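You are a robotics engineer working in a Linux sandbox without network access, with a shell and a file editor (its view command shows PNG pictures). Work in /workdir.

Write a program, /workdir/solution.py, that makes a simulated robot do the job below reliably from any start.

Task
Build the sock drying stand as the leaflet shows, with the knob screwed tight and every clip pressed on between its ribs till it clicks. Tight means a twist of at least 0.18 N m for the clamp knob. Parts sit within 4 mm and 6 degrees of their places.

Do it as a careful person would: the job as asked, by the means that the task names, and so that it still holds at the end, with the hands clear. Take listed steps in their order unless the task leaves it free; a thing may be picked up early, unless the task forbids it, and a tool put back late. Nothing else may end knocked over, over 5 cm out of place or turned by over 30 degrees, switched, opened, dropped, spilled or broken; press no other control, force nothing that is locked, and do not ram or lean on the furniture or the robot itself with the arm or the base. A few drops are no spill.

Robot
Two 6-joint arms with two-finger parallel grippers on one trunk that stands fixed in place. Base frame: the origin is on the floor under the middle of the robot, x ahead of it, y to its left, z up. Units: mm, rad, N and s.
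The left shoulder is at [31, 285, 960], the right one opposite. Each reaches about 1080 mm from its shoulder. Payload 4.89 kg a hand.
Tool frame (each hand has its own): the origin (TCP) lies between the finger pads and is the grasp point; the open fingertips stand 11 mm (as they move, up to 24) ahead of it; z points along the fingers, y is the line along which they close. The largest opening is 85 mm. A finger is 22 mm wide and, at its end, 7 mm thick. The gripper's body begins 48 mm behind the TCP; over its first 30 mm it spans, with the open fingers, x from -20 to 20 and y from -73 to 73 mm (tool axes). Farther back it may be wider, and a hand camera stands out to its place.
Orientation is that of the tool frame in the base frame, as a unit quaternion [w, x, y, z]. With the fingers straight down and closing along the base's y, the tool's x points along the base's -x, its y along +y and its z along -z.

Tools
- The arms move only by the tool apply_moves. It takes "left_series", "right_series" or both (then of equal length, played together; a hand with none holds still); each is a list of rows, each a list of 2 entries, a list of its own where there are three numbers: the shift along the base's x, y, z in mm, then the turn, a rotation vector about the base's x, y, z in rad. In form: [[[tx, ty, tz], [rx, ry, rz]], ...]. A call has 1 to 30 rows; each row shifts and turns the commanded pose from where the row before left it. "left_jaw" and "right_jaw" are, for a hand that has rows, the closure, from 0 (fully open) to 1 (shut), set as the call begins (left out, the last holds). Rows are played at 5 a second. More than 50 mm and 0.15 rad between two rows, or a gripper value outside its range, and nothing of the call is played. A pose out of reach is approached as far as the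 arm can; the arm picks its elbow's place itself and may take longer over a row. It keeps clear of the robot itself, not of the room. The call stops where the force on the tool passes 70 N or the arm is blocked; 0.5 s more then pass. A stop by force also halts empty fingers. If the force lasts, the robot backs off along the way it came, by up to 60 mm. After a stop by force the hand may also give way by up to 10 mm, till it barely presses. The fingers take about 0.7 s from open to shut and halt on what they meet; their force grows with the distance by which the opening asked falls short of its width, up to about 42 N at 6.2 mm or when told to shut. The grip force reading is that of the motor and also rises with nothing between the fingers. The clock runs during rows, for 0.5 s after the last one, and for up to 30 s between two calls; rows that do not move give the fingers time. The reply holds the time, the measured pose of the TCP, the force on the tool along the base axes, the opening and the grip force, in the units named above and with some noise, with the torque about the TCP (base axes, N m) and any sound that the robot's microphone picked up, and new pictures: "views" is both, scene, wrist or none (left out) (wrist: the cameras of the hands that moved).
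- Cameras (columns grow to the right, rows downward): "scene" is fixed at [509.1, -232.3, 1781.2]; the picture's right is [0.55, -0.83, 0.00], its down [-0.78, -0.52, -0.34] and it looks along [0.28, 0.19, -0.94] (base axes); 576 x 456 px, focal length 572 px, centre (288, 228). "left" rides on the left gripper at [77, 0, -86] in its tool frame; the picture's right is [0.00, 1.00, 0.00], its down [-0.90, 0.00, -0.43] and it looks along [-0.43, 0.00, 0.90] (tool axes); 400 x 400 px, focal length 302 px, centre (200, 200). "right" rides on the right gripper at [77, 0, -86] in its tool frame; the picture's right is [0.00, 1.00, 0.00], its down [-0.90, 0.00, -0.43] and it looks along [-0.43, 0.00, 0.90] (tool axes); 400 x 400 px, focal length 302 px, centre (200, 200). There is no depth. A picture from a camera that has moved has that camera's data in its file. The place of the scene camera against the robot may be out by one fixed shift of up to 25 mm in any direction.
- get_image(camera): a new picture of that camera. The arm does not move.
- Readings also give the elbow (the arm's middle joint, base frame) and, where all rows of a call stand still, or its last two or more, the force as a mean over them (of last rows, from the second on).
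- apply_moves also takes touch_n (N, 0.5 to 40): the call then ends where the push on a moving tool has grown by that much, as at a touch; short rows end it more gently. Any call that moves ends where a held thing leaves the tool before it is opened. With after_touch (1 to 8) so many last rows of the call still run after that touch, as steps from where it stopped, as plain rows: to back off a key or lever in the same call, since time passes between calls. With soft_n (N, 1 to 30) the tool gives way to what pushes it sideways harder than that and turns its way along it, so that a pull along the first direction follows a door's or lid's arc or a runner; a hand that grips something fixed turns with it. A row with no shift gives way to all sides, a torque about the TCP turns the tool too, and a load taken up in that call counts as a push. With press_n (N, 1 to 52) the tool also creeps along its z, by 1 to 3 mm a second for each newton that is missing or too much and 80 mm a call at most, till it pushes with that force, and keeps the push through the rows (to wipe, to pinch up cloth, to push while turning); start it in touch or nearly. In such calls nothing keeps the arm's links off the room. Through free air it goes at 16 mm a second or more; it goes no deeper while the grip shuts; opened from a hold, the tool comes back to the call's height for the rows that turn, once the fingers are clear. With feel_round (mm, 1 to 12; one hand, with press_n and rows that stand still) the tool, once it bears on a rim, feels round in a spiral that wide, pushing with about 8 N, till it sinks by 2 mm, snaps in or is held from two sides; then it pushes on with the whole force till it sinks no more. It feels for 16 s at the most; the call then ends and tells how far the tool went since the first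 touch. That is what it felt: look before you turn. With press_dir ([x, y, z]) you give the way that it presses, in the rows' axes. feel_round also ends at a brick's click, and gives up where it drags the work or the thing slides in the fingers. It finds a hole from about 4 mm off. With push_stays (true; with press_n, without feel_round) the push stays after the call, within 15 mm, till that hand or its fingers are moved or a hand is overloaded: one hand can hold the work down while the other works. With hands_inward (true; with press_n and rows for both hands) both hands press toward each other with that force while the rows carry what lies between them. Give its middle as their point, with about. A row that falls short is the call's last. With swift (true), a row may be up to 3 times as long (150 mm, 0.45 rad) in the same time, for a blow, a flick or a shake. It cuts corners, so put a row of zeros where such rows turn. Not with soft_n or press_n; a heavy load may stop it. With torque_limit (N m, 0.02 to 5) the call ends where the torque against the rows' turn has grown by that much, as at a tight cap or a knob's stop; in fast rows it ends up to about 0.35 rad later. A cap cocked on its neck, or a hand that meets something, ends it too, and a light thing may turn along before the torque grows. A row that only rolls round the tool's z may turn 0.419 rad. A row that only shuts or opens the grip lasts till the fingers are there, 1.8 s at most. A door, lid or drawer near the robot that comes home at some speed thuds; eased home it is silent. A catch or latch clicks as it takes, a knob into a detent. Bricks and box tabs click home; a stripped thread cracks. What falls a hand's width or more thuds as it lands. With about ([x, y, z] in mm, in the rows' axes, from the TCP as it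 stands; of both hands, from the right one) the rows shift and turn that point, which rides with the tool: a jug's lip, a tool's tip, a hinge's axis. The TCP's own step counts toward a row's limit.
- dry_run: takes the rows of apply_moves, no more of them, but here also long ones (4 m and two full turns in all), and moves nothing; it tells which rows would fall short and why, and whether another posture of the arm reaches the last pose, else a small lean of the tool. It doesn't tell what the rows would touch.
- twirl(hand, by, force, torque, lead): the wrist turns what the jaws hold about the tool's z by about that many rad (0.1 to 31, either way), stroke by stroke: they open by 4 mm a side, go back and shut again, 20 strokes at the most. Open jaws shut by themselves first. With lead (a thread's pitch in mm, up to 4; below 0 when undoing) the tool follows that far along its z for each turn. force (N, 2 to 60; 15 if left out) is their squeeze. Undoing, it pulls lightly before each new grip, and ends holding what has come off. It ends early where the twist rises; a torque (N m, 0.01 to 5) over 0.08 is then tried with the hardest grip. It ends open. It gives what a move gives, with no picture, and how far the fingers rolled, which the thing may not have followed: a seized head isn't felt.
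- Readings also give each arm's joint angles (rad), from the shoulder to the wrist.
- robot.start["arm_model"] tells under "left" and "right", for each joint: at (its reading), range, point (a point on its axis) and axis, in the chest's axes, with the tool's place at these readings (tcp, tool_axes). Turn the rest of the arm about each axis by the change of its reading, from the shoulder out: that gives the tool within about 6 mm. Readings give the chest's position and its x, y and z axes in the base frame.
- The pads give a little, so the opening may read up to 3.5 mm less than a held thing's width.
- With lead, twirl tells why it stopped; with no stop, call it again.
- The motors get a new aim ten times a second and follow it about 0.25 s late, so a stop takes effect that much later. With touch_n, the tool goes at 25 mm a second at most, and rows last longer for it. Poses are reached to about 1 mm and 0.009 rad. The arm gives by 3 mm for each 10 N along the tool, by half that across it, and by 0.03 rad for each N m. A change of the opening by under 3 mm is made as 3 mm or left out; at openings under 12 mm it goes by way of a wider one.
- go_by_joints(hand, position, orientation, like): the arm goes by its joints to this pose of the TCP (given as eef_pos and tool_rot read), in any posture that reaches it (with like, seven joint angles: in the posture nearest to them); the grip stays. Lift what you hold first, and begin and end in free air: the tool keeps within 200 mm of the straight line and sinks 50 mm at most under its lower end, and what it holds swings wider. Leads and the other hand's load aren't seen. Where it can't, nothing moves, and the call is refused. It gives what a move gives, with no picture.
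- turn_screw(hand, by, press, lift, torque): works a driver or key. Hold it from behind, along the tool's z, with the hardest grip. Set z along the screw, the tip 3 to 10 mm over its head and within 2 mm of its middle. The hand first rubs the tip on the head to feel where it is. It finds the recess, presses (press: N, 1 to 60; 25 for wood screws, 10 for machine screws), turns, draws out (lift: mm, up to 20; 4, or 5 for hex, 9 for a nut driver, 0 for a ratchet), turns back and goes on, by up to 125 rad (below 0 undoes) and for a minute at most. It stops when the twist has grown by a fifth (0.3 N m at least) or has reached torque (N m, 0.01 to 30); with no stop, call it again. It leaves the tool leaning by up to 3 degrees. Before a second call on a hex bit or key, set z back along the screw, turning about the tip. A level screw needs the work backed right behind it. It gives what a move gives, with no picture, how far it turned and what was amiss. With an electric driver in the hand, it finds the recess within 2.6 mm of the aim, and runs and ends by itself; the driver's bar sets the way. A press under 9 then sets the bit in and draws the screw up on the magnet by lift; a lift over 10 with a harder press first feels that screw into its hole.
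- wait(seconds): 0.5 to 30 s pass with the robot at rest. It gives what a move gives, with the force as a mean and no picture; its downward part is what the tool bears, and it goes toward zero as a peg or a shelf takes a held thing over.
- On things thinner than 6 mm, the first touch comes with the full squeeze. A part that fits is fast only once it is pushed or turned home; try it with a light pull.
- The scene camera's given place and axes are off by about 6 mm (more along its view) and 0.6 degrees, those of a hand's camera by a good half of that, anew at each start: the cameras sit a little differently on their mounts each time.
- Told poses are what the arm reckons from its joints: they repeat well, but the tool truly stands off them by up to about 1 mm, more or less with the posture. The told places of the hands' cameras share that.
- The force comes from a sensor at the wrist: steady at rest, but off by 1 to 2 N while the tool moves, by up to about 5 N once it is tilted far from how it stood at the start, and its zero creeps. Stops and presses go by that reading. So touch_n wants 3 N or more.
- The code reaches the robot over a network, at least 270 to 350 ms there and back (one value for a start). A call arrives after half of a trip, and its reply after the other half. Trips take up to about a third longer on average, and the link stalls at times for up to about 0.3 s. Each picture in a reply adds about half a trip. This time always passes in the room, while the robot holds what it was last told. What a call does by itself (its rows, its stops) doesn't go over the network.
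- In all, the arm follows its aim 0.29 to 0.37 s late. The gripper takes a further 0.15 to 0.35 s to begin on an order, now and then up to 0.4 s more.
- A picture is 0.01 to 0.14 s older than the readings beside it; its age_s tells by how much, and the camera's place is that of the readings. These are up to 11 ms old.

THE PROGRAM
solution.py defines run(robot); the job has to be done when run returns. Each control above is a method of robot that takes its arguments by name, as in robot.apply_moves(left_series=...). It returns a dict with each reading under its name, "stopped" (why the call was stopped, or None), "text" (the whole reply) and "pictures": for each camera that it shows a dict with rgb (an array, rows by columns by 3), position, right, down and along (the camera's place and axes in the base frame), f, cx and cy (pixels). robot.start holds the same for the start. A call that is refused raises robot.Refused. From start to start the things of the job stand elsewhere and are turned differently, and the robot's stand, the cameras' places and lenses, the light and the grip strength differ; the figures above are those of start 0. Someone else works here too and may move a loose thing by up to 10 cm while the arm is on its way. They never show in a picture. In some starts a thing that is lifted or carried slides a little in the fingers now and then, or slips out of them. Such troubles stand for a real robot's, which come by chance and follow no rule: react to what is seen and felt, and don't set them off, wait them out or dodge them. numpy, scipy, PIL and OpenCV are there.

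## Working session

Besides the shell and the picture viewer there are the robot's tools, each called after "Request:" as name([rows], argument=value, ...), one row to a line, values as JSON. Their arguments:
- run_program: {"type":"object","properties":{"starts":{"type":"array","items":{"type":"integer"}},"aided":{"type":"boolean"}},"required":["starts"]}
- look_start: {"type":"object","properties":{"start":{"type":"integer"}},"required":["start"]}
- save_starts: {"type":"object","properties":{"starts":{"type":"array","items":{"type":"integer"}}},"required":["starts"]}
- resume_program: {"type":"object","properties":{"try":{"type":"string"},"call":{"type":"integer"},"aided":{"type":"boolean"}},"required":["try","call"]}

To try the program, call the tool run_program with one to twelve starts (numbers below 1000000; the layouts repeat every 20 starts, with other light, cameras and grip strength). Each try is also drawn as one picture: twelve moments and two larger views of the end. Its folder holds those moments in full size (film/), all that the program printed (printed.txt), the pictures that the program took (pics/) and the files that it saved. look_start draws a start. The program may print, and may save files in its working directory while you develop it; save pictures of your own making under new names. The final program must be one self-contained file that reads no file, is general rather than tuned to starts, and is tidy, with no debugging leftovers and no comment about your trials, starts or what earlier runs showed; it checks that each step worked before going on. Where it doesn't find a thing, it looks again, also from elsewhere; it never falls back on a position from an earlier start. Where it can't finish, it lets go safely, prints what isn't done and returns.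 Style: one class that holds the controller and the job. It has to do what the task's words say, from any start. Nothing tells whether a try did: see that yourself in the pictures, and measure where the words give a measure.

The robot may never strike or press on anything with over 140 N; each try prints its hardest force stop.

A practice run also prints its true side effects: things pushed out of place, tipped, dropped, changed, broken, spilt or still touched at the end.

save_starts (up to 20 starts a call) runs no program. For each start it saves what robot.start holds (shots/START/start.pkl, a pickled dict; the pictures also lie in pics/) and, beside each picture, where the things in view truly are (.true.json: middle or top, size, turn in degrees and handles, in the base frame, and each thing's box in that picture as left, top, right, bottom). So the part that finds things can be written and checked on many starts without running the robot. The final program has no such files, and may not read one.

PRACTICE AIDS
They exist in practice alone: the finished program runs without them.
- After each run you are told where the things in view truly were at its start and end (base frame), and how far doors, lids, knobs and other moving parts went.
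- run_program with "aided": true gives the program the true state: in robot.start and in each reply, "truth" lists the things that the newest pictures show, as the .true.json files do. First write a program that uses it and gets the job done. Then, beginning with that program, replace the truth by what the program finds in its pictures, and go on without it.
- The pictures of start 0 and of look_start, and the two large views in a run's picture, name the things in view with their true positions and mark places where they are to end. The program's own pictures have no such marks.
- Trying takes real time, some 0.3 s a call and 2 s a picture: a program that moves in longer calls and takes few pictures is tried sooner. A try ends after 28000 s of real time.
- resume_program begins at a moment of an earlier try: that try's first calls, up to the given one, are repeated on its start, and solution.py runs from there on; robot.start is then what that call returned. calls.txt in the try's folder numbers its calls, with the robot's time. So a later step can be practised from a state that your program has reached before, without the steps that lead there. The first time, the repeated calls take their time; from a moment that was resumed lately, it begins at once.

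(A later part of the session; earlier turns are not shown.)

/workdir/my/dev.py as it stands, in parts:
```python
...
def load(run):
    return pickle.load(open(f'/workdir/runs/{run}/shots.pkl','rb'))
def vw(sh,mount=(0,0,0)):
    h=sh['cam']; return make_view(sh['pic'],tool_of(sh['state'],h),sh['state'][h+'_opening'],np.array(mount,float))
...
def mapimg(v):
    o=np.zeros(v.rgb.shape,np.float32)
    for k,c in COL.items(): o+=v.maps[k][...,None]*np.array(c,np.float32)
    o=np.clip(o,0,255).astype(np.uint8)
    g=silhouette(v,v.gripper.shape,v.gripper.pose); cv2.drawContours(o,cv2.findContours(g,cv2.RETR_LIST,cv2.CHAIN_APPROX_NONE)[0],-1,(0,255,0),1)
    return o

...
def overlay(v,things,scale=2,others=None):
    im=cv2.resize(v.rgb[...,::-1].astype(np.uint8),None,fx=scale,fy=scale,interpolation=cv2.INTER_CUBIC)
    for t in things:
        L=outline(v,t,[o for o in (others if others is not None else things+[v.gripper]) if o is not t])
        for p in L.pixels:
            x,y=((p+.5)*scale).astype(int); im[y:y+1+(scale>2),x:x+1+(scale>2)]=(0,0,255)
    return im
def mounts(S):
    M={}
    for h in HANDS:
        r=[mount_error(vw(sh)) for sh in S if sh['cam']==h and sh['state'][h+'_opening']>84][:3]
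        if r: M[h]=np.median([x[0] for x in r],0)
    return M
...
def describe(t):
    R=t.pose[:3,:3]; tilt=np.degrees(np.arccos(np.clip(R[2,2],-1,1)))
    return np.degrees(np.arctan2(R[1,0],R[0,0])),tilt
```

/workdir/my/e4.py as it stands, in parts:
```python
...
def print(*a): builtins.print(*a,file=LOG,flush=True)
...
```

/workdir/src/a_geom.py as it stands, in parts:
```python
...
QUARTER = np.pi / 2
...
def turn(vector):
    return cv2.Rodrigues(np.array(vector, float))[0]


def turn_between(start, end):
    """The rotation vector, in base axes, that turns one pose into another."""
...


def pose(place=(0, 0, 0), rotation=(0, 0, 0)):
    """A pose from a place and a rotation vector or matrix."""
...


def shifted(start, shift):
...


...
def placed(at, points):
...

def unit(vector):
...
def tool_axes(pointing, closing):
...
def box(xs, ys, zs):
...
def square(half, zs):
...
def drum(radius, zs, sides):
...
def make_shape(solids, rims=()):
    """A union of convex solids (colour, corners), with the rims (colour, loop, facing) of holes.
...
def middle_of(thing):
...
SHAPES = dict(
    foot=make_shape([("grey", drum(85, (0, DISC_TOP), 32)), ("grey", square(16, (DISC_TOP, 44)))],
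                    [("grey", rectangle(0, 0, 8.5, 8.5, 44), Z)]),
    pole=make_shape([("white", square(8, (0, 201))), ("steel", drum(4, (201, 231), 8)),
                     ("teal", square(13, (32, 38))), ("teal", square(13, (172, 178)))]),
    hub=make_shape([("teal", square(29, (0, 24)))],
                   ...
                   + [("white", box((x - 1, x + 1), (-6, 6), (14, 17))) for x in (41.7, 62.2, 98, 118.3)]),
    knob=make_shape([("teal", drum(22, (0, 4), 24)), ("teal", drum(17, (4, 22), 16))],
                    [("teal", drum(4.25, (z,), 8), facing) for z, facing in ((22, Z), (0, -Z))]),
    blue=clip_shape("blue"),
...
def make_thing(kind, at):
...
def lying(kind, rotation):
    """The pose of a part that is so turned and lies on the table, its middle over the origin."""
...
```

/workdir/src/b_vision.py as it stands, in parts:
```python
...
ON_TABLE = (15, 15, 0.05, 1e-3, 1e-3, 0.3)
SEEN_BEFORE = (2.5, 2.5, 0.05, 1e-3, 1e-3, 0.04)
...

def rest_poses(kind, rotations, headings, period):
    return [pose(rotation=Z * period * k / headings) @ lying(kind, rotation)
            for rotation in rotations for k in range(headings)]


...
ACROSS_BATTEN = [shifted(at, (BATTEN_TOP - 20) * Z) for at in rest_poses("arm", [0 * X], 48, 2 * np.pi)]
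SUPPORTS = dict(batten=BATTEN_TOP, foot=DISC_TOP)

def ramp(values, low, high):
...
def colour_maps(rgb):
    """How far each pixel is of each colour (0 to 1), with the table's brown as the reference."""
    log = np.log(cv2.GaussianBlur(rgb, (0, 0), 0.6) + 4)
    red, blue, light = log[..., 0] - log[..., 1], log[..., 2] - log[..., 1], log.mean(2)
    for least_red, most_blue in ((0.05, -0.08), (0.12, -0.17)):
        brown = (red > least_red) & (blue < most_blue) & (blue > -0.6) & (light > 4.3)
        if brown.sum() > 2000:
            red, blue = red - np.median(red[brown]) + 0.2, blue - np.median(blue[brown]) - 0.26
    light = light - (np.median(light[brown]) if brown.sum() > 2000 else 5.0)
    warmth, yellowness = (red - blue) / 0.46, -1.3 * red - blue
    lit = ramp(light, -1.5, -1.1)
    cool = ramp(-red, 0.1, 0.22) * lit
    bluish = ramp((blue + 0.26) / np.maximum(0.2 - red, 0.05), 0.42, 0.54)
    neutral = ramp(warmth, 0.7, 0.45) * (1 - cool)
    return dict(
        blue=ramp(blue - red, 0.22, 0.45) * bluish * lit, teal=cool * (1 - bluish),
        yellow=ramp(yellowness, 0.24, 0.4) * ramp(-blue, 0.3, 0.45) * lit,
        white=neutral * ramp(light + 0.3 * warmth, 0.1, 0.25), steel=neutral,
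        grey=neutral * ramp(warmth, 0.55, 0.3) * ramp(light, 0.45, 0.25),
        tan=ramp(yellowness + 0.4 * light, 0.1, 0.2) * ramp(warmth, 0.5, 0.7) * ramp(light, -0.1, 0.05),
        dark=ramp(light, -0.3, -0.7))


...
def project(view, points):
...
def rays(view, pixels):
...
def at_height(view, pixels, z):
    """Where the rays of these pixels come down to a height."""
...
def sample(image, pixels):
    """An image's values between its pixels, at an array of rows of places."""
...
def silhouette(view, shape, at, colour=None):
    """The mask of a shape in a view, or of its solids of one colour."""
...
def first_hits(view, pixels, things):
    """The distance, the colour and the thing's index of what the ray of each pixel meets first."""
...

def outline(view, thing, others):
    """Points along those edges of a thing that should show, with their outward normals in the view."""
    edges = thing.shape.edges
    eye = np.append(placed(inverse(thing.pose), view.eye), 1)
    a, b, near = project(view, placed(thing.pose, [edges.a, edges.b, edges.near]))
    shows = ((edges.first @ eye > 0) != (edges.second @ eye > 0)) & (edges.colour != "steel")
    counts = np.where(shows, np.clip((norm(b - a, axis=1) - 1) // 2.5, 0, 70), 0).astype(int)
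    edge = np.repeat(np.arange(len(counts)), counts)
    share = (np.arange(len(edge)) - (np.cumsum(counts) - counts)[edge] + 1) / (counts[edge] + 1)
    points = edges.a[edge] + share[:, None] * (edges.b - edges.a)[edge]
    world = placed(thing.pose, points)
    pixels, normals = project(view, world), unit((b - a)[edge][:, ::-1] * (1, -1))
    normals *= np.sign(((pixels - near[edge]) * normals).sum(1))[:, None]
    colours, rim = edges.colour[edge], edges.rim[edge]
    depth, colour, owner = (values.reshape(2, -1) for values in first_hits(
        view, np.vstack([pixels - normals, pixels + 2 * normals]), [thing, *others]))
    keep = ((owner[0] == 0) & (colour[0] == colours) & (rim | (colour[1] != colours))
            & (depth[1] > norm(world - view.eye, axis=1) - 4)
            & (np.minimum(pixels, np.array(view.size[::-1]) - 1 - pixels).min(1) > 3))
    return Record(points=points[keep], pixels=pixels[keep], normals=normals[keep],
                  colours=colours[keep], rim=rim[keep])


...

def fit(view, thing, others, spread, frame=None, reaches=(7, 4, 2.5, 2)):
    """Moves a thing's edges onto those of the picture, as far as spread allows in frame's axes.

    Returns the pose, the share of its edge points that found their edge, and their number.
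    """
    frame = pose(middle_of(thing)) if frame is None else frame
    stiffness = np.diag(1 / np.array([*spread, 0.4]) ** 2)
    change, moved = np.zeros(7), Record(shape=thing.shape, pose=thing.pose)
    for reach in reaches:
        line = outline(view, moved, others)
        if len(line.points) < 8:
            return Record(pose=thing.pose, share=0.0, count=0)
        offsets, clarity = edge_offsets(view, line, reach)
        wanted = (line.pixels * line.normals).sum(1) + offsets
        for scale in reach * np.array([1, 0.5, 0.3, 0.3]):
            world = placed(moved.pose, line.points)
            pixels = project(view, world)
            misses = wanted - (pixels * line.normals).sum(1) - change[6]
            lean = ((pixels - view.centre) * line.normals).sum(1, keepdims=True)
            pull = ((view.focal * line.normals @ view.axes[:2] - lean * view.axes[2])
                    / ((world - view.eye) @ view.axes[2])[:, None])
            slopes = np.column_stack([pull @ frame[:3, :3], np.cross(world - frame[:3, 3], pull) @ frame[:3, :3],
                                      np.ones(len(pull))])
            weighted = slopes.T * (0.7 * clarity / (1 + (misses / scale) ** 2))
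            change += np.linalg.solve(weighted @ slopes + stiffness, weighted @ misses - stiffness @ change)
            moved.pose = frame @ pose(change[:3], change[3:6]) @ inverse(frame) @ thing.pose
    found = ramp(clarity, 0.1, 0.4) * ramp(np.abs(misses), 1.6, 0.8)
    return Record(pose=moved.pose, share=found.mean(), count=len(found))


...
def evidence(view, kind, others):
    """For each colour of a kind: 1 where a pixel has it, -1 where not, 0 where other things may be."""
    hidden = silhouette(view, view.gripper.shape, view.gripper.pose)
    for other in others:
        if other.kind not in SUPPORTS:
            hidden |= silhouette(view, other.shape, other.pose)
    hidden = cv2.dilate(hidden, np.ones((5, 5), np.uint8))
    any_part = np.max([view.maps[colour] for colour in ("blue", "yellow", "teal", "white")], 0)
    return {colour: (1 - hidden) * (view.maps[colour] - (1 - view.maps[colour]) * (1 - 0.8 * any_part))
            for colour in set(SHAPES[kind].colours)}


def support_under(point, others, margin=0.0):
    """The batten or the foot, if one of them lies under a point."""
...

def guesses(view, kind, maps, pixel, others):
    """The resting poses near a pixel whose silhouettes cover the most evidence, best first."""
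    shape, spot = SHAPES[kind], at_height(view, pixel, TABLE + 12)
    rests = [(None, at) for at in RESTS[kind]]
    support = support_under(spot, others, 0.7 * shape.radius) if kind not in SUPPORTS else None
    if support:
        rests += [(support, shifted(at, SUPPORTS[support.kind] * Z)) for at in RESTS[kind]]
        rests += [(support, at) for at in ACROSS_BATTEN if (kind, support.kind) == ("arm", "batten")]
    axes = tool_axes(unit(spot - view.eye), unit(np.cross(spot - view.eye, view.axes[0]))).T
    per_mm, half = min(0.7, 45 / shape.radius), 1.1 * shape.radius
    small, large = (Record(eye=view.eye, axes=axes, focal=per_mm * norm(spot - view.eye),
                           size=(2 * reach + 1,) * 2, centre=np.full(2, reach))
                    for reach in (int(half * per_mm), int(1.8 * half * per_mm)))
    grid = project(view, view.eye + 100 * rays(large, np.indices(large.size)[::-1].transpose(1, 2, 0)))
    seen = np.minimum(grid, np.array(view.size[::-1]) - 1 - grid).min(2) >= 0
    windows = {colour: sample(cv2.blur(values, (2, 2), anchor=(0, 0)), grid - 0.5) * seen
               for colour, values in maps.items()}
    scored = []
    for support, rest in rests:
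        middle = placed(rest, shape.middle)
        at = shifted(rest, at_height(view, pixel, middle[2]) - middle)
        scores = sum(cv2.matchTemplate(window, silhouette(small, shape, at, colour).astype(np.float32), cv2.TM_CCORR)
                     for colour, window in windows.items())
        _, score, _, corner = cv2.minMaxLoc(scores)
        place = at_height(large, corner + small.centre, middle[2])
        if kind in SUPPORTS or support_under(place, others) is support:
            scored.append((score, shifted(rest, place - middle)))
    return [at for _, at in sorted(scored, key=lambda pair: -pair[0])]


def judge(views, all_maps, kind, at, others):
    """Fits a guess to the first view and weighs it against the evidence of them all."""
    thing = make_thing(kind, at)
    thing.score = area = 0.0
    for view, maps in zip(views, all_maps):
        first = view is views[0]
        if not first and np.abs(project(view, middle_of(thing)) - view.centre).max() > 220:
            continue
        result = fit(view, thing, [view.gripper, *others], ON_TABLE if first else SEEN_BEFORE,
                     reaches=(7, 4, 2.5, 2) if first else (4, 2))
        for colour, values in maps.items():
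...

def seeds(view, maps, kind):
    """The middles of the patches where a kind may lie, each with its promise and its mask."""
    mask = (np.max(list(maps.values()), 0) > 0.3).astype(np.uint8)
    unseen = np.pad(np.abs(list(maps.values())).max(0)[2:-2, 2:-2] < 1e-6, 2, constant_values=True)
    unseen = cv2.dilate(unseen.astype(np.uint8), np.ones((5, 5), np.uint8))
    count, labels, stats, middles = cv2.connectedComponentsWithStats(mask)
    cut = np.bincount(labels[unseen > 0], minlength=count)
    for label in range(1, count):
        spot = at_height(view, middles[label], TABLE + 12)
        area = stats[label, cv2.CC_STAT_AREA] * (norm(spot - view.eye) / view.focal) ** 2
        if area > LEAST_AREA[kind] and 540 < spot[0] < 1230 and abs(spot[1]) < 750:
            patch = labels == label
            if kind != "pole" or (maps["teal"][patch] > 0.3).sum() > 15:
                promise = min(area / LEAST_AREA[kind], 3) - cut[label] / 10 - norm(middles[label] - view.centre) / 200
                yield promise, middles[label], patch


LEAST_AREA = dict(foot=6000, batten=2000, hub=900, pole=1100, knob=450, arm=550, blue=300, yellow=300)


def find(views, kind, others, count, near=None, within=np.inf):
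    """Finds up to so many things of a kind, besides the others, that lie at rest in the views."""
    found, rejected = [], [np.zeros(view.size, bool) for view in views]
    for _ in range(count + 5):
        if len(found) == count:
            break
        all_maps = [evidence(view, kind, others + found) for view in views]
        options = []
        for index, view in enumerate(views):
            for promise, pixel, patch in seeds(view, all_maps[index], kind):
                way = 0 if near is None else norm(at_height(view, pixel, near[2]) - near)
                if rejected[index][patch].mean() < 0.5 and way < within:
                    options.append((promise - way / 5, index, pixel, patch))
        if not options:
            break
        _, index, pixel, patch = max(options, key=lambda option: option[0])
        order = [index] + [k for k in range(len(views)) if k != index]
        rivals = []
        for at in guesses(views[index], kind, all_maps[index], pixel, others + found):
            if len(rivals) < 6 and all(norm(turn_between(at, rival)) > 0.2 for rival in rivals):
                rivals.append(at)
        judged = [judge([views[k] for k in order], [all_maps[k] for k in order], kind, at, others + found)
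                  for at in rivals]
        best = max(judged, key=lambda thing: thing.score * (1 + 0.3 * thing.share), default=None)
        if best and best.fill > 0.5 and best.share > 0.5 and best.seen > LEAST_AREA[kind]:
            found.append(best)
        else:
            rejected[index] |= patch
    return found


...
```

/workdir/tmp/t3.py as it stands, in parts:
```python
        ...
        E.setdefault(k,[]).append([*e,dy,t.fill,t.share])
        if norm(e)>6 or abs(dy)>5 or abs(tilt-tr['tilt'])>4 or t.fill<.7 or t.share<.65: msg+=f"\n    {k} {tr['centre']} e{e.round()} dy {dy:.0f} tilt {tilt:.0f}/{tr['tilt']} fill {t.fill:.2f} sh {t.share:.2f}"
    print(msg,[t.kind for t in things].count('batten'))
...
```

View /workdir/tmp/a.png

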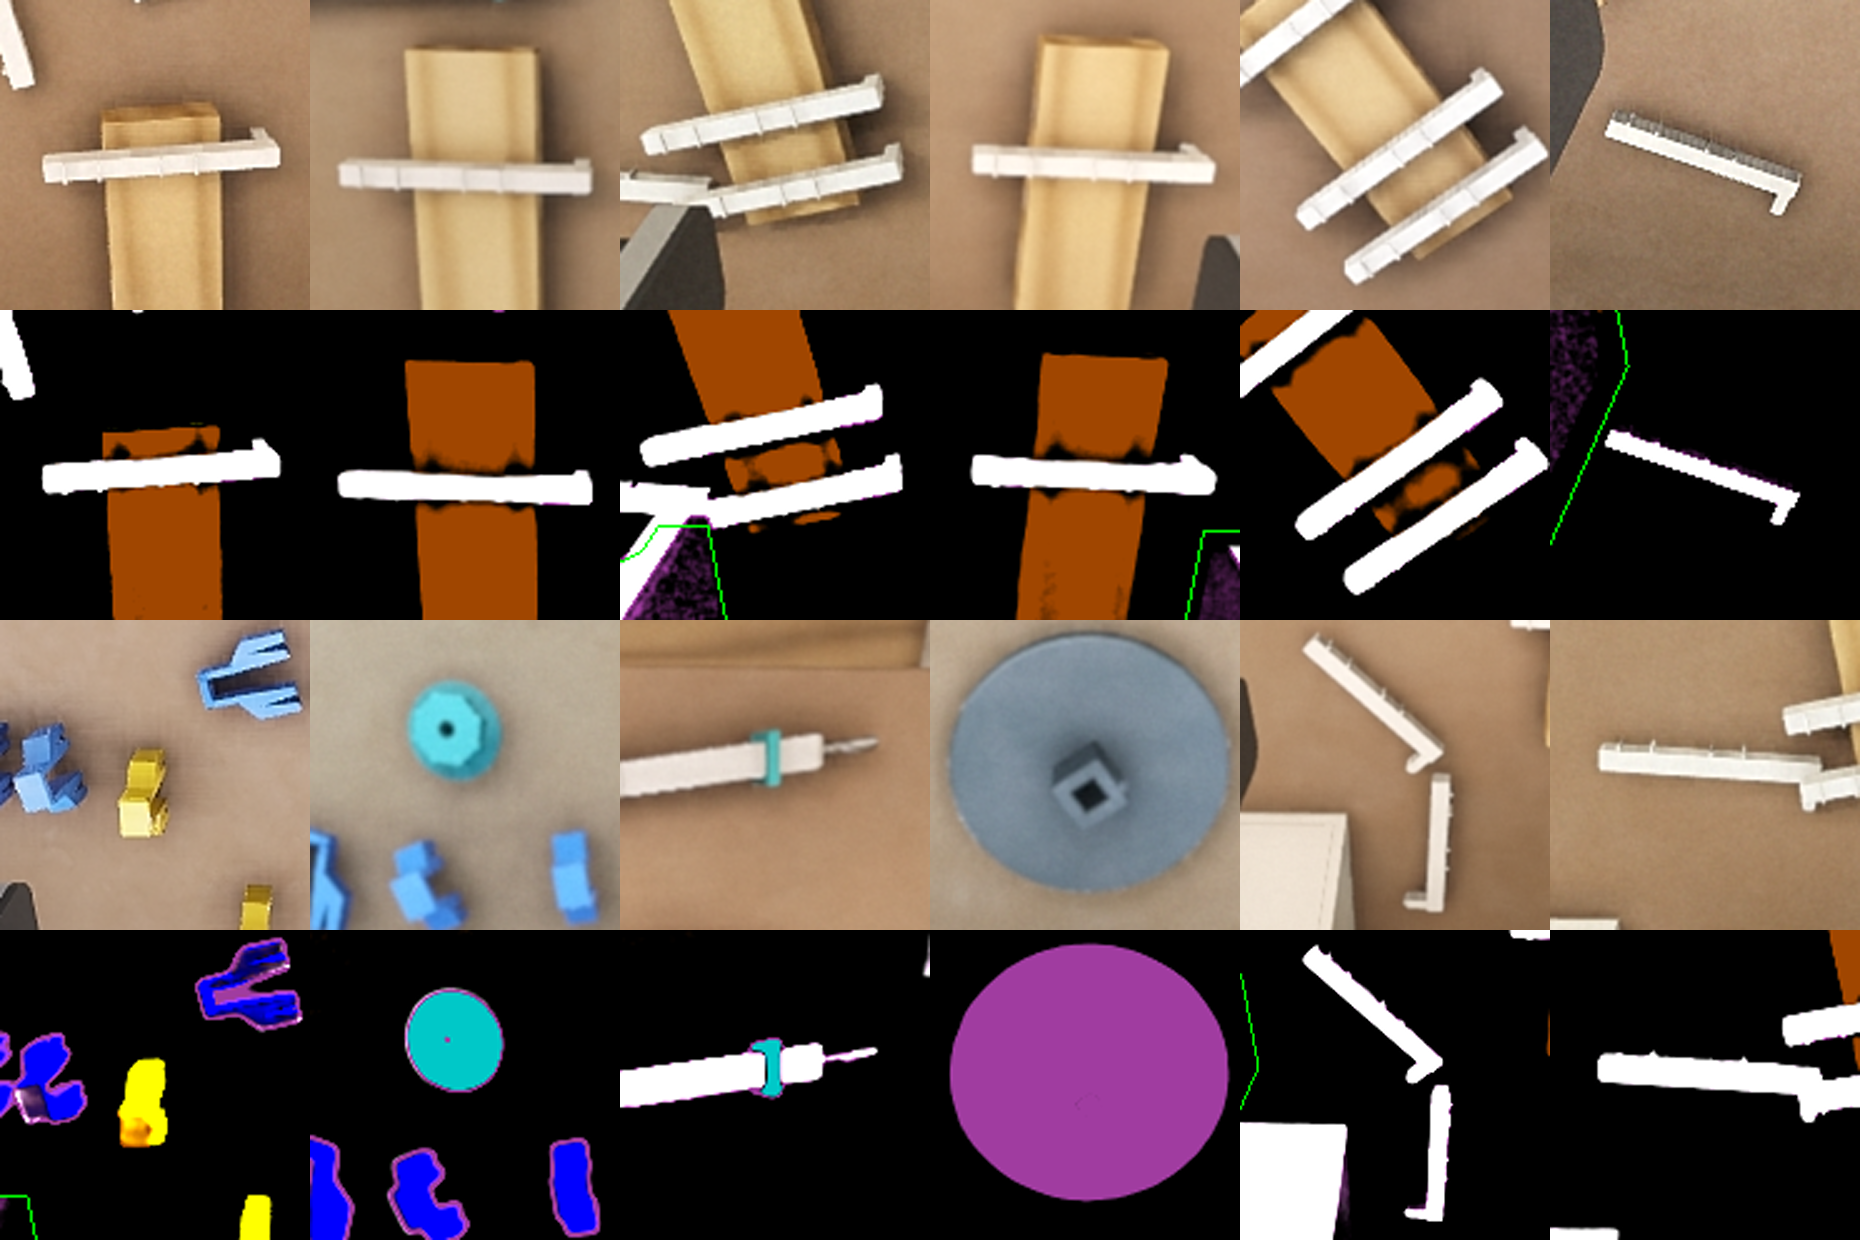

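```bash
cd /workdir && python3 - <<'E'
p='/workdir/src/b_vision.py'; s=open(p).read()
def sub(a,b,new):
    global s
    s=s[:s.index(a)]+new+s[s.index(b):]
sub("def rest_poses","SUPPORTS = ",'''def rest(kind, rotation, headings, period=2 * np.pi, usual=True, lift=0.0):
    """One way for a thing to lie on a level top, at evenly spread headings."""
    return Record(usual=usual, poses=[pose(lift * Z, Z * period * k / headings) @ lying(kind, rotation)
                                      for k in range(headings)])


def clip_rests(kind):
    return [rest(kind, 0 * X, 12, np.pi), rest(kind, QUARTER * Y, 24),
            rest(kind, np.pi * X, 12, np.pi, usual=False), rest(kind, QUARTER * X, 24, usual=False)]


RESTS = dict(
    foot=[rest("foot", 0 * X, 6, QUARTER)],
    batten=[rest("batten", 0 * X, 24, np.pi)],
    hub=[rest("hub", 0 * X, 9, QUARTER), rest("hub", QUARTER * X, 12, np.pi, usual=False)],
    pole=[rest("pole", QUARTER * Y, 72)],
    knob=[rest("knob", 0 * X, 1), rest("knob", np.pi * X, 1, usual=False),
          rest("knob", -103 * DEGREE * X, 18, usual=False)],
    arm=[rest("arm", QUARTER * X, 48), rest("arm", -QUARTER * X, 48), rest("arm", 8.9 * DEGREE * Y, 48),
         rest("arm", np.pi * X, 48, usual=False)],
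    blue=clip_rests("blue"), yellow=clip_rests("yellow"))
ACROSS_BATTEN = rest("arm", 0 * X, 48, lift=-20)
LEAST_AREA = dict(foot=6000, batten=2000, hub=900, pole=1100, knob=450, arm=550, blue=300, yellow=300)
''')
s=s.replace("blue=ramp(blue - red, 0.22, 0.45) * bluish * lit","blue=ramp(blue - red, 0.1, 0.28) * bluish * lit")
s=s.replace("ramp((blue + 0.26) / np.maximum(0.2 - red, 0.05), 0.42, 0.54)","ramp((blue + 0.26) / np.maximum(0.2 - red, 0.05), 0.45, 0.58)")
s=s.replace('''    any_part = np.max([view.maps[colour] for colour in ("blue", "yellow", "teal", "white")], 0)
    return {colour: (1 - hidden) * (view.maps[colour] - (1 - view.maps[colour]) * (1 - 0.8 * any_part))
''','''    doubt = np.max([view.maps[colour] for colour in ("blue", "yellow", "teal", "white", "dark")], 0)
    return {colour: (1 - hidden) * (view.maps[colour] - (1 - view.maps[colour]) * (1 - 0.7 * doubt))
''')
sub("def guesses","def seeds",'''def guesses(view, kind, maps, pixel, others):
    """For each way of resting, the poses near a pixel whose silhouettes cover the most evidence."""
    shape, spot = SHAPES[kind], at_height(view, pixel, TABLE + 12)
    rests = [(None, way) for way in RESTS[kind]]
    support = support_under(spot, others, 0.7 * shape.radius) if kind not in SUPPORTS else None
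    if support:
        rests += [(support, way) for way in RESTS[kind] + [ACROSS_BATTEN] * (kind == "arm" and support.kind == "batten")]
    axes = tool_axes(unit(spot - view.eye), unit(np.cross(spot - view.eye, view.axes[0]))).T
    per_mm, half = min(0.7, 50 / shape.radius), 1.1 * shape.radius
    small, large = (Record(eye=view.eye, axes=axes, focal=per_mm * norm(spot - view.eye),
                           size=(2 * reach + 1,) * 2, centre=np.full(2, reach))
                    for reach in (int(half * per_mm), int(1.8 * half * per_mm)))
    grid = project(view, view.eye + 100 * rays(large, np.indices(large.size)[::-1].transpose(1, 2, 0)))
    seen = np.minimum(grid, np.array(view.size[::-1]) - 1 - grid).min(2) >= 0
    windows = {colour: sample(cv2.GaussianBlur(values, (3, 3), 0), grid) * seen for colour, values in maps.items()}
    kept = []
    for support, way in rests:
        scored = []
        for at in way.poses:
            middle = placed(at, shape.middle) + (SUPPORTS[support.kind] * Z if support else 0)
            at = shifted(at, at_height(view, pixel, middle[2]) - placed(at, shape.middle))
            scores = sum(cv2.matchTemplate(window, silhouette(small, shape, at, colour).astype(np.float32),
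                                           cv2.TM_CCORR) for colour, window in windows.items())
            _, score, _, corner = cv2.minMaxLoc(scores)
            place = at_height(large, corner + small.centre, middle[2])
            if kind in SUPPORTS or support_under(place, others) is support:
                scored.append((score, way.usual, shifted(at, place - placed(at, shape.middle))))
        chosen = []
        for option in sorted(scored, key=lambda option: -option[0]):
            apart = all(norm(turn_between(option[2], other[2])) > 0.6 for other in chosen)
            if kind == "foot" or apart and len(chosen) < 2:
                chosen.append(option)
        kept += chosen
    best = max([option[0] for option in kept], default=0)
    return [(usual, at) for score, usual, at in kept if score > 0.55 * best]


def coverage(view, maps, thing):
    """The evidence that a thing's silhouette covers, and all that it could, in square mm."""
    pixels = np.argwhere(silhouette(view, thing.shape, thing.pose))[:, ::-1]
    stride = 1 + len(pixels) // 3000
    pixels = pixels[::stride]
    colours = first_hits(view, pixels, [thing])[1]
    values = np.concatenate([maps[colour][tuple(pixels[colours == colour].T[::-1])] for colour in maps])
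    return np.array([values.sum(), np.abs(values).sum()]) * stride * (norm(middle_of(thing) - view.eye) / view.focal) ** 2


def judge(views, all_maps, kind, at, others):
    """Fits a guess to the first view and weighs it against the evidence and the edges of them all."""
    thing, covered, edges = make_thing(kind, at), np.zeros(2), np.zeros(2)
    for view, maps in zip(views, all_maps):
        if view is views[0]:
            result = fit(view, thing, [view.gripper, *others], ON_TABLE)
            thing.pose = result.pose
            thing.seen = coverage(view, maps, thing)[1]
        elif np.abs(project(view, middle_of(thing)) - view.centre).max() < 210:
            result = fit(view, thing, [view.gripper, *others], SEEN_BEFORE, reaches=(5, 2.5, 2))
        else:
            continue
        covered += coverage(view, maps, make_thing(kind, result.pose))
        edges += result.count * np.array([result.share, 1])
    thing.fill, thing.share = covered[0] / max(covered[1], 1), edges[0] / max(edges[1], 1)
    thing.score = covered[0] * thing.share
    return thing


''')
s=s.replace('''LEAST_AREA = dict(foot=6000, batten=2000, hub=900, pole=1100, knob=450, arm=550, blue=300, yellow=300)


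def find(''','def find(')
sub("        rivals = []\n","        if best and best.fill",'''        judged = [(judge([views[k] for k in order], [all_maps[k] for k in order], kind, at, others + found), usual)
                  for usual, at in guesses(views[index], kind, all_maps[index], pixel, others + found)]
        best = max(judged, key=lambda pair: pair[0].score * (1 if pair[1] else 0.85), default=[None])[0]
''')
s=s.replace("best.fill > 0.5 and best.share > 0.5","best.fill > 0.45 and best.share > 0.5")
open(p,'w').write(s)
E
sed -i 's/t.fill<.7 or t.share<.65/t.fill<.6 or t.share<.7/' tmp/t3.py; python3 tmp/t3.py 37 20 29 21 22 23 24 25 26 27 32 34
```

```text
37 t 0.4 3.9 leaf [1026.  116.] 3
    foot [884.0, 171.0, 762.0] e[-4. -0. -0.] dy 6 tilt 0/0 fill 0.95 sh 0.96
    arm [777.0, 481.0, 762.0] e[ -3.   1. -13.] dy 0 tilt 9/0 fill 0.99 sh 0.96
    arm [848.0, 536.0, 762.0] e[  2.   0. -13.] dy 177 tilt 9/0 fill 0.94 sh 0.94
    arm [884.0, 563.0, 762.0] e[  2.   2. -13.] dy 176 tilt 9/0 fill 0.93 sh 0.97
    knob [762.0, -114.0, 751.0] e[-4. -0.  0.] dy 0 tilt 180/0 fill 0.99 sh 0.81 1
20 t 0.3 4.5 leaf [1070.  -92.] -8
    foot [884.0, -57.0, 762.0] e[ 5.  0. -0.] dy 13 tilt 0/0 fill 0.96 sh 0.91
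    knob [674.0, -350.0, 751.0] e[3. 5. 0.] dy 0 tilt 180/0 fill 1.00 sh 0.61 1
29 t 0.3 4.2 leaf [1049.   21.] 3
    pole [736.0, 171.0, 753.0] e[ 18. -17.  -0.] dy 0 tilt 90/90 fill 0.47 sh 0.57
    knob [746.0, -160.0, 751.0] e[-1.  4.  0.] dy 0 tilt 180/0 fill 0.98 sh 0.72 1
21 t 0.4 6.6 leaf [1051.  -41.] 2
    foot [818.0, -15.0, 762.0] e[-3. -1. -0.] dy -8 tilt 0/0 fill 0.97 sh 0.94
    arm [1094.0, 392.0, 746.0] e[-247.  -74.   16.] dy 18 tilt 0/90 fill 0.83 sh 0.97
    knob [702.0, -377.0, 751.0] e[-3. -1.  0.] dy 0 tilt 180/0 fill 0.99 sh 0.61 1
22 t 0.3 4.3 leaf [1084.   92.] -8
    foot [707.0, 79.0, 762.0] e[ 0.  0. -0.] dy -13 tilt 0/0 fill 0.97 sh 0.95
    knob [694.0, -198.0, 751.0] e[ 1. -5.  0.] dy 0 tilt 180/0 fill 0.99 sh 0.70 1
23 t 0.3 4.6 leaf [1100.    2.] 13
    foot [851.0, 27.0, 762.0] e[-1. -3. -0.] dy -13 tilt 0/0 fill 0.95 sh 0.90
    pole [704.0, 412.0, 753.0] e[  1. -20.  -0.] dy 0 tilt 90/90 fill 0.79 sh 0.90
    knob [719.0, -204.0, 751.0] e[-1. -1.  0.] dy 0 tilt 180/0 fill 0.99 sh 0.79 1
24 t 0.3 4.8 leaf [1018.   14.] 0
    foot [849.0, 9.0, 762.0] e[ 3.  1. -0.] dy -18 tilt 0/0 fill 0.96 sh 0.90
    knob [730.0, -180.0, 751.0] e[-0.  1.  0.] dy 0 tilt 0/0 fill 1.00 sh 0.55 1
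25 t 0.3 4.1 leaf [1079.  -27.] -6
    foot [820.0, -38.0, 762.0] e[ 1.  1. -0.] dy -5 tilt 0/0 fill 0.96 sh 0.93
    knob [703.0, -440.0, 751.0] e[-0.  1.  0.] dy 0 tilt 180/0 fill 1.00 sh 0.82 1
26 t 0.4 5.7 leaf [1037.    0.] 1
    foot [742.0, 38.0, 762.0] e[ 1.  3. -0.] dy -25 tilt 0/0 fill 0.97 sh 0.92
    knob [756.0, -268.0, 751.0] e[-1.  1.  0.] dy 0 tilt 180/0 fill 0.99 sh 0.84 1
27 t 0.3 4.8 leaf [1029.  -76.] 1
    foot [876.0, 112.0, 762.0] e[-0.  3. -0.] dy -6 tilt 0/0 fill 0.93 sh 0.87
    knob [763.0, -249.0, 751.0] e[-4.  1.  0.] dy 0 tilt 180/0 fill 1.00 sh 0.89 1
32 t 0.3 4.9 leaf [1078.   61.] 8
    knob [735.0, -298.0, 751.0] e[-2.  2.  0.] dy 0 tilt 180/0 fill 0.99 sh 0.84 1
34 t 0.3 4.3 leaf [1070.    7.] -1
    foot [753.0, -15.0, 762.0] e[-2.  1. -0.] dy -5 tilt 0/0 fill 0.97 sh 0.95
    knob [698.0, -203.0, 751.0] e[-1. -1.  0.] dy 0 tilt 180/0 fill 0.98 sh 0.74 1
foot [ 0.07  0.49 -0.   -6.13  0.96  0.93] [2.310e+00 1.630e+00 0.000e+00 1.013e+01 1.000e-02 3.000e-02]
pole [ 1.02 -2.21 -0.    0.    0.85  0.93] [5.34 7.57 0.   0.   0.12 0.11]
hub [-0.25  0.26 -0.   -0.18  0.95  0.97] [1.67 0.96 0.   0.44 0.01 0.04]
arm [-4.94 -0.81 -0.51  7.62  0.9   0.95] [35.43 10.76  4.04 35.24  0.09  0.05]
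knob [-1.07  0.62  0.    0.    0.99  0.74] [1.93 2.48 0.   0.   0.   0.1 ]
blue [0.29 0.21 0.35 0.01 0.93 0.92] [1.59 1.1  0.23 0.49 0.03 0.04]
yellow [ 0.42  0.04  0.39 -0.18  0.96  0.88] [2.04 1.29 0.21 0.94 0.06 0.05]
```

```bash
cd /workdir && cat > tmp/t5.py <<'E'
exec(open('/workdir/my/dev.py').read())
S=load('003_start0'); M=mounts(S); print(M)
ims=[]
for i,k,near in ((6,'foot',(884,-57,762)),(7,'hub',(685,-123,752)),(8,'knob',(674,-350,751)),(9,'blue',(750,-435,748)),(10,'blue',(747,-287,766)),(11,'pole',(690,296,753)),(13,'arm',(799,145,746)),(14,'arm',(799,325,762))):
    v=vw(S[i],M[S[i]['cam']]); oth=[make_thing('batten',pose((867,323,740),Z*np.radians(-94)))]
    t0=time.time(); f=find([v],k,oth,1,np.array(near,float),80)
    if not f: print(k,'none'); ims.append(np.zeros((480,480,3),np.uint8)); continue
    t=f[0]; print(k,middle_of(t).round(1),np.round(describe(t),1),round(t.fill,2),round(t.share,2),'t',round(time.time()-t0,2))
    r=fit(v,t,[v.gripper],(9,9,9,.001,.001,.3)); print('    free z',(r.pose-t.pose)[:3,3].round(2),round(r.share,2),r.count)
    sc={'foot':1.5,'pole':1.2,'arm':2}.get(k,4); im=overlay(v,[t],sc); u=(project(v,middle_of(t))*sc).astype(int)
    ims.append(np.pad(im,((240,240),(240,240),(0,0)))[u[1]:u[1]+480,u[0]:u[0]+480])
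cv2.imwrite('/workdir/tmp/a.png',grid(ims,4))
for s,k,idx in ((29,'pole',0),(23,'pole',2),(37,'batten',4)):
    S=load(f'008_start{s}')[:6]; M=mounts(S); V=[vw(sh,M[sh['cam']]) for sh in S]; v=V[idx]; maps=evidence(v,k,[])
    for pr,px,patch in seeds(v,maps,k):
        print(s,k,round(pr,2),at_height(v,px,750).round())
        for u,at in guesses(v,k,maps,px,[]):
            t=judge([v],[maps],k,at,[]); print('    ',placed(at,SHAPES[k].middle).round(),middle_of(t).round(),at[:2,2].round(2),round(describe(t)[0]),round(t.score),round(t.fill,2),round(t.share,2))
E
python3 tmp/t5.py
```

```text
{'left': array([-1.2936042 , -0.48478212, -0.22215411]), 'right': array([-1.88182851, -0.86462871,  1.12491091])}
foot [884. -57. 762.] [32.4  0. ] 0.99 0.97 t 0.12
    free z [ 0.19 -0.05 -0.85] 0.99 316
hub [ 685.  -123.5  752. ] [-3.5  0. ] 0.96 0.99 t 0.07
    free z [ 0.24  0.02 -0.63] 0.99 318
knob [ 667.8 -350.   751. ] [ -0.5 180. ] 0.96 0.72 t 0.06
    free z [ 1.36  0.   -3.35] 0.77 92
blue [ 750.1 -435.   748. ] [47.2 90. ] 0.98 0.96 t 0.08
    free z [-0.29 -0.02  0.87] 0.96 218
blue [ 747.8 -287.   766.5] [99.5  0. ] 0.99 0.96 t 0.1
    free z [ 0.24 -0.02 -0.86] 0.96 114
pole [691.3 275.6 753. ] [-85.3  90. ] 0.45 0.63 t 0.36
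    free z [ 0.49 -0.07 -1.03] 0.63 152
arm none
arm none
29 pole 2.96 [855. 114. 750.]
     [754. 155. 753.] [754. 154. 753.] [ 0.71 -0.71] 38 1541 0.59 0.67
     [754. 155. 753.] [754. 154. 753.] [-0.71  0.71] 40 908 0.39 0.59
29 pole 2.42 [722.  18. 750.]
     [788. 118. 753.] [785. 122. 753.] [ 0.64 -0.77] 40 571 0.28 0.53
29 pole -13.93 [ 747. -144.  750.]
     [ 813. -184.  753.] [ 813. -184.  753.] [-0.97  0.26] 165 0 1.0 0.0
     [ 676. -156.  753.] [ 676. -156.  753.] [ 1.   -0.09] -5 0 0.67 0.0
29 pole -108.09 [1141.   75.  750.]
     [1155.   56.  753.] [1160.   51.  753.] [0.34 0.94] -105 862 0.92 0.14
     [1131.   25.  753.] [1140.   18.  753.] [-0.5  -0.87] -19 714 0.91 0.12
23 pole 2.4 [703. 406. 750.]
     [701. 413. 753.] [702. 412. 753.] [-0.17  0.98] -162 4269 0.94 0.99
     [705. 392. 753.] [705. 392. 753.] [ 0.17 -0.98] -127 3454 0.83 0.92
23 pole -48.33 [1152.  158.  750.]
     [1142.  184.  753.] [1147.  187.  753.] [0.82 0.57] 41 526 0.82 0.11
     [1126.  166.  753.] [1124.  169.  753.] [-0.77 -0.64] -142 500 0.87 0.1
37 batten 2.18 [813. 512. 750.]
     [820. 518. 752.] [819. 518. 752.] [0. 0.] 127 2374 0.45 0.64
```

View /workdir/tmp/a.png

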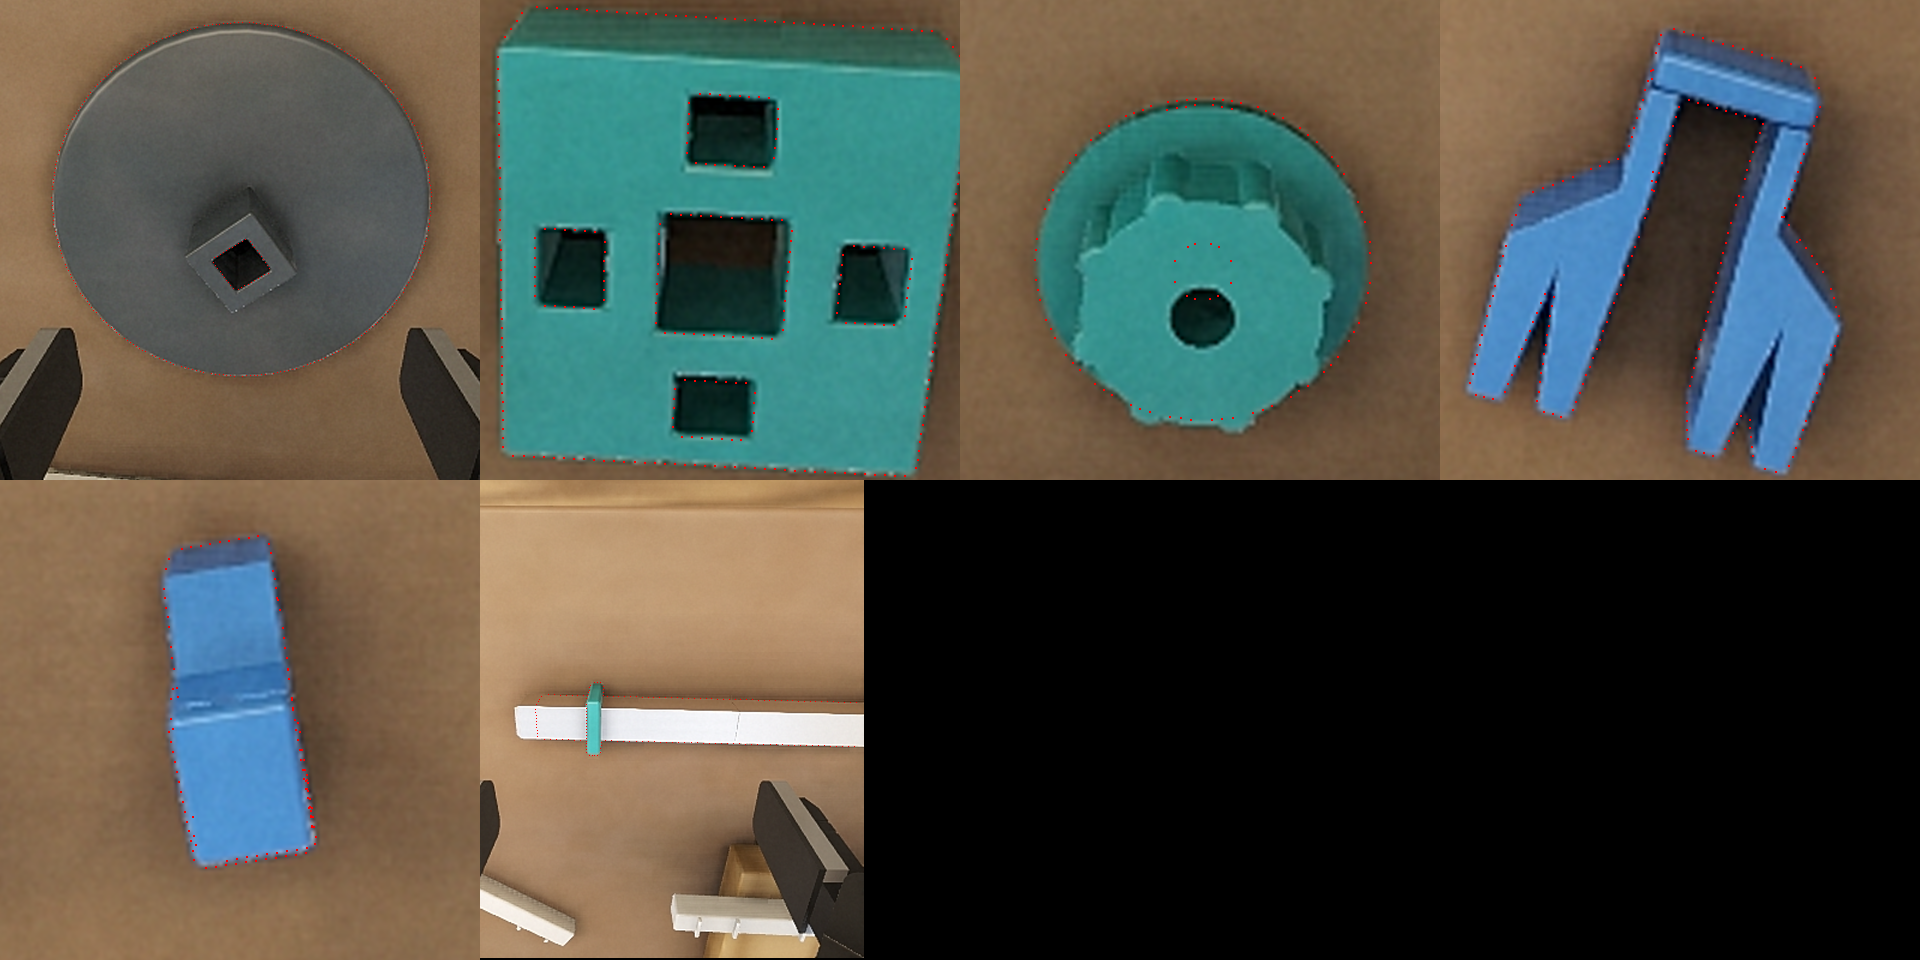

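```bash
cd /workdir && python3 - <<'E'
p='/workdir/src/a_geom.py'; s=open(p).read()
s=s.replace('''    pole=make_shape([("white", square(8, (0, 201))), ("steel", drum(4, (201, 231), 8)),
''','''    pole=make_shape([("mirror", square(8, (0, 201))), ("steel", drum(4, (201, 231), 8)),
                     ("white", box((-8.1, -7.9), (-8, 8), (0, 201))),
''')
s=s.replace('''("teal", drum(17, (4, 22), 16))],
''','''("teal", drum(16, (4, 22), 24))]
                    + [("teal", box((-17.8, 17.8), (-1.8, 1.8), (4, 22)) @ turn(k * QUARTER / 2 * Z)) for k in range(4)],
''')
open(p,'w').write(s)
p='/workdir/src/b_vision.py'; s=open(p).read()
s=s.replace('(edges.colour != "steel")','np.isin(edges.colour, ("mirror", "steel", *without), invert=True)')
s=s.replace("def outline(view, thing, others):","def outline(view, thing, others, without=()):")
s=s.replace("reaches=(7, 4, 2.5, 2)):","reaches=(7, 4, 2.5, 2), without=()):").replace("line = outline(view, moved, others)","line = outline(view, moved, others, without)")
s=s.replace("for colour in set(SHAPES[kind].colours)}",'for colour in set(SHAPES[kind].colours) - {"mirror"}}')
s=s.replace('mask = (np.max(list(maps.values()), 0) > 0.3)','mask = (np.max([maps[colour] for colour in maps if colour != "steel"], 0) > 0.3)')
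s=s.replace('rest("knob", 0 * X, 1), rest("knob", np.pi * X, 1, usual=False)','rest("knob", 0 * X, 3, QUARTER / 2), rest("knob", np.pi * X, 1, usual=False)')
s=s.replace('if kind == "foot" or apart','if len(way.poses) < 7 or apart')
s=s.replace("share=found.mean(), count=len(found))","share=np.average(found, weights=1 + 2 * line.rim), count=len(found))")
s=s.replace("tan=ramp(yellowness + 0.4 * light, 0.1, 0.2) * ramp(warmth, 0.5, 0.7) * ramp(light, -0.1, 0.05)","tan=ramp(yellowness + 0.4 * np.maximum(light, 0), 0.08, 0.16) * ramp(warmth, 0.5, 0.7) * ramp(light, -0.4, -0.2)")
s=s.replace('''    return {colour: (1 - hidden)''','''    if kind == "batten":
        hidden |= cv2.dilate((view.maps["white"] > 0.5).astype(np.uint8), np.ones((5, 5), np.uint8))
    return {colour: (1 - hidden)''')
open(p,'w').write(s)
E
cat > tmp/t6.py <<'E'
exec(open('/workdir/my/dev.py').read())
S=load('003_start0'); M=mounts(S); ims=[]
def show(v,t,sc):
    im=overlay(v,[t],sc); u=(project(v,middle_of(t))*sc).astype(int)
    ims.append(np.pad(im,((240,240),(240,240),(0,0)))[u[1]:u[1]+480,u[0]:u[0]+480])
for i,k in ((8,'knob'),(11,'pole'),(12,'pole'),(13,'arm'),(14,'arm')):
    v=vw(S[i],M[S[i]['cam']]); oth=[make_thing('batten',pose((867,323,740),Z*np.radians(-94)))]
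    f=find([v],k,oth,1)
    if not f: print(k,'none'); ims.append(cv2.resize(mapimg(v),(480,480))); continue
    t=f[0]; print(k,middle_of(t).round(1),np.round(describe(t),1),round(t.fill,2),round(t.share,2))
    show(v,t,{'pole':1.2,'arm':2}.get(k,4))
for s,i in ((29,4),(37,4)):
    S=load(f'008_start{s}')[:6]; M=mounts(S); V=[vw(sh,M[sh['cam']]) for sh in S]
    for t in find(V,'batten',[],1): print(middle_of(t).round(1),describe(t),t.fill,t.share); show(V[i],t,3)
S=load(f'008_start21')[:6]; M=mounts(S); V=[vw(sh,M[sh['cam']]) for sh in S]; v=V[4];k='arm'; maps=evidence(v,k,[]); px=project(v,np.array([1094,392,746.]))
print([(round(a,1),b.round()) for a,b,c in seeds(v,maps,k)],px)
for u,at in guesses(v,k,maps,px,[]):
    t=judge([v],[maps],k,at,[]); print('    ',middle_of(t).round(),np.round(describe(t)),round(t.score),round(t.fill,2),round(t.share,2),round(t.seen))
cv2.imwrite('/workdir/tmp/a.png',grid(ims,4))
E
python3 tmp/t6.py
```

```text
knob [ 667.9 -350.   751. ] [ -0.6 180. ] 0.96 0.58
pole [691.1 275.7 753. ] [-18.1  90. ] 0.88 0.92
pole [691.2 296.4 753. ] [-56.7  90. ] 0.95 0.99
arm [800.6 324.9 762.5] [-94.2   0. ] 0.91 0.94
arm [799.6 144.1 746. ] [53.7 90. ] 0.86 0.92
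[865.1 477.8 752. ] (np.float64(90.2150809481682), np.float64(0.0005367242441964414)) 0.998770339535362 0.702025773479472
[ 622.9 -623.3  752. ] (np.float64(-0.0029482642837336927), np.float64(2.0437136995341064e-05)) 0.5477898604021376 0.8363870376099674
[(np.float64(-164.2), array([362., 123.])), (np.float64(0.1), array([71., 59.])), (np.float64(-3.9), array([28., 69.])), (np.float64(-4.1), array([  9., 125.])), (np.float64(1.4), array([ 54., 205.])), (np.float64(-7.8), array([  7., 245.])), (np.float64(2.2), array([127., 335.]))] [125.56675549 333.62900308]
     [1104.  390.  746.] [-114.   90.] 618 0.24 0.7 3665
     [1088.  396.  746.] [67. 90.] 376 0.19 0.56 3534
     [1089.  397.  746.] [-113.   90.] 352 0.17 0.57 3525
     [1103.  388.  746.] [67. 90.] 345 0.17 0.54 3709
     [1085.  396.  749.] [-104.    9.] 392 0.16 0.67 3583
     [1085.  398.  749.] [57.  9.] 247 0.15 0.47 3602
     [1091.  392.  758.] [-113.  180.] 479 0.21 0.64 3545
     [1092.  392.  758.] [ 67. 180.] 352 0.16 0.61 3541Traceback (most recent call last):
  File "/workdir/tmp/t6.py", line 19, in <module>
    cv2.imwrite('/workdir/tmp/a.png',grid(ims,4))
                                     ~~~~^^^^^^^
  File "<string>", line 12, in grid
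    return _nx.concatenate(arrs, 0, dtype=dtype, casting=casting)
           ~~~~~~~~~~~~~~~^^^^^^^^^^^^^^^^^^^^^^^^^^^^^^^^^^^^^^^
ValueError: all the input array dimensions except for the concatenation axis must match exactly, but along dimension 1, the array at index 0 has size 1920 and the array at index 1 has size 1474
```

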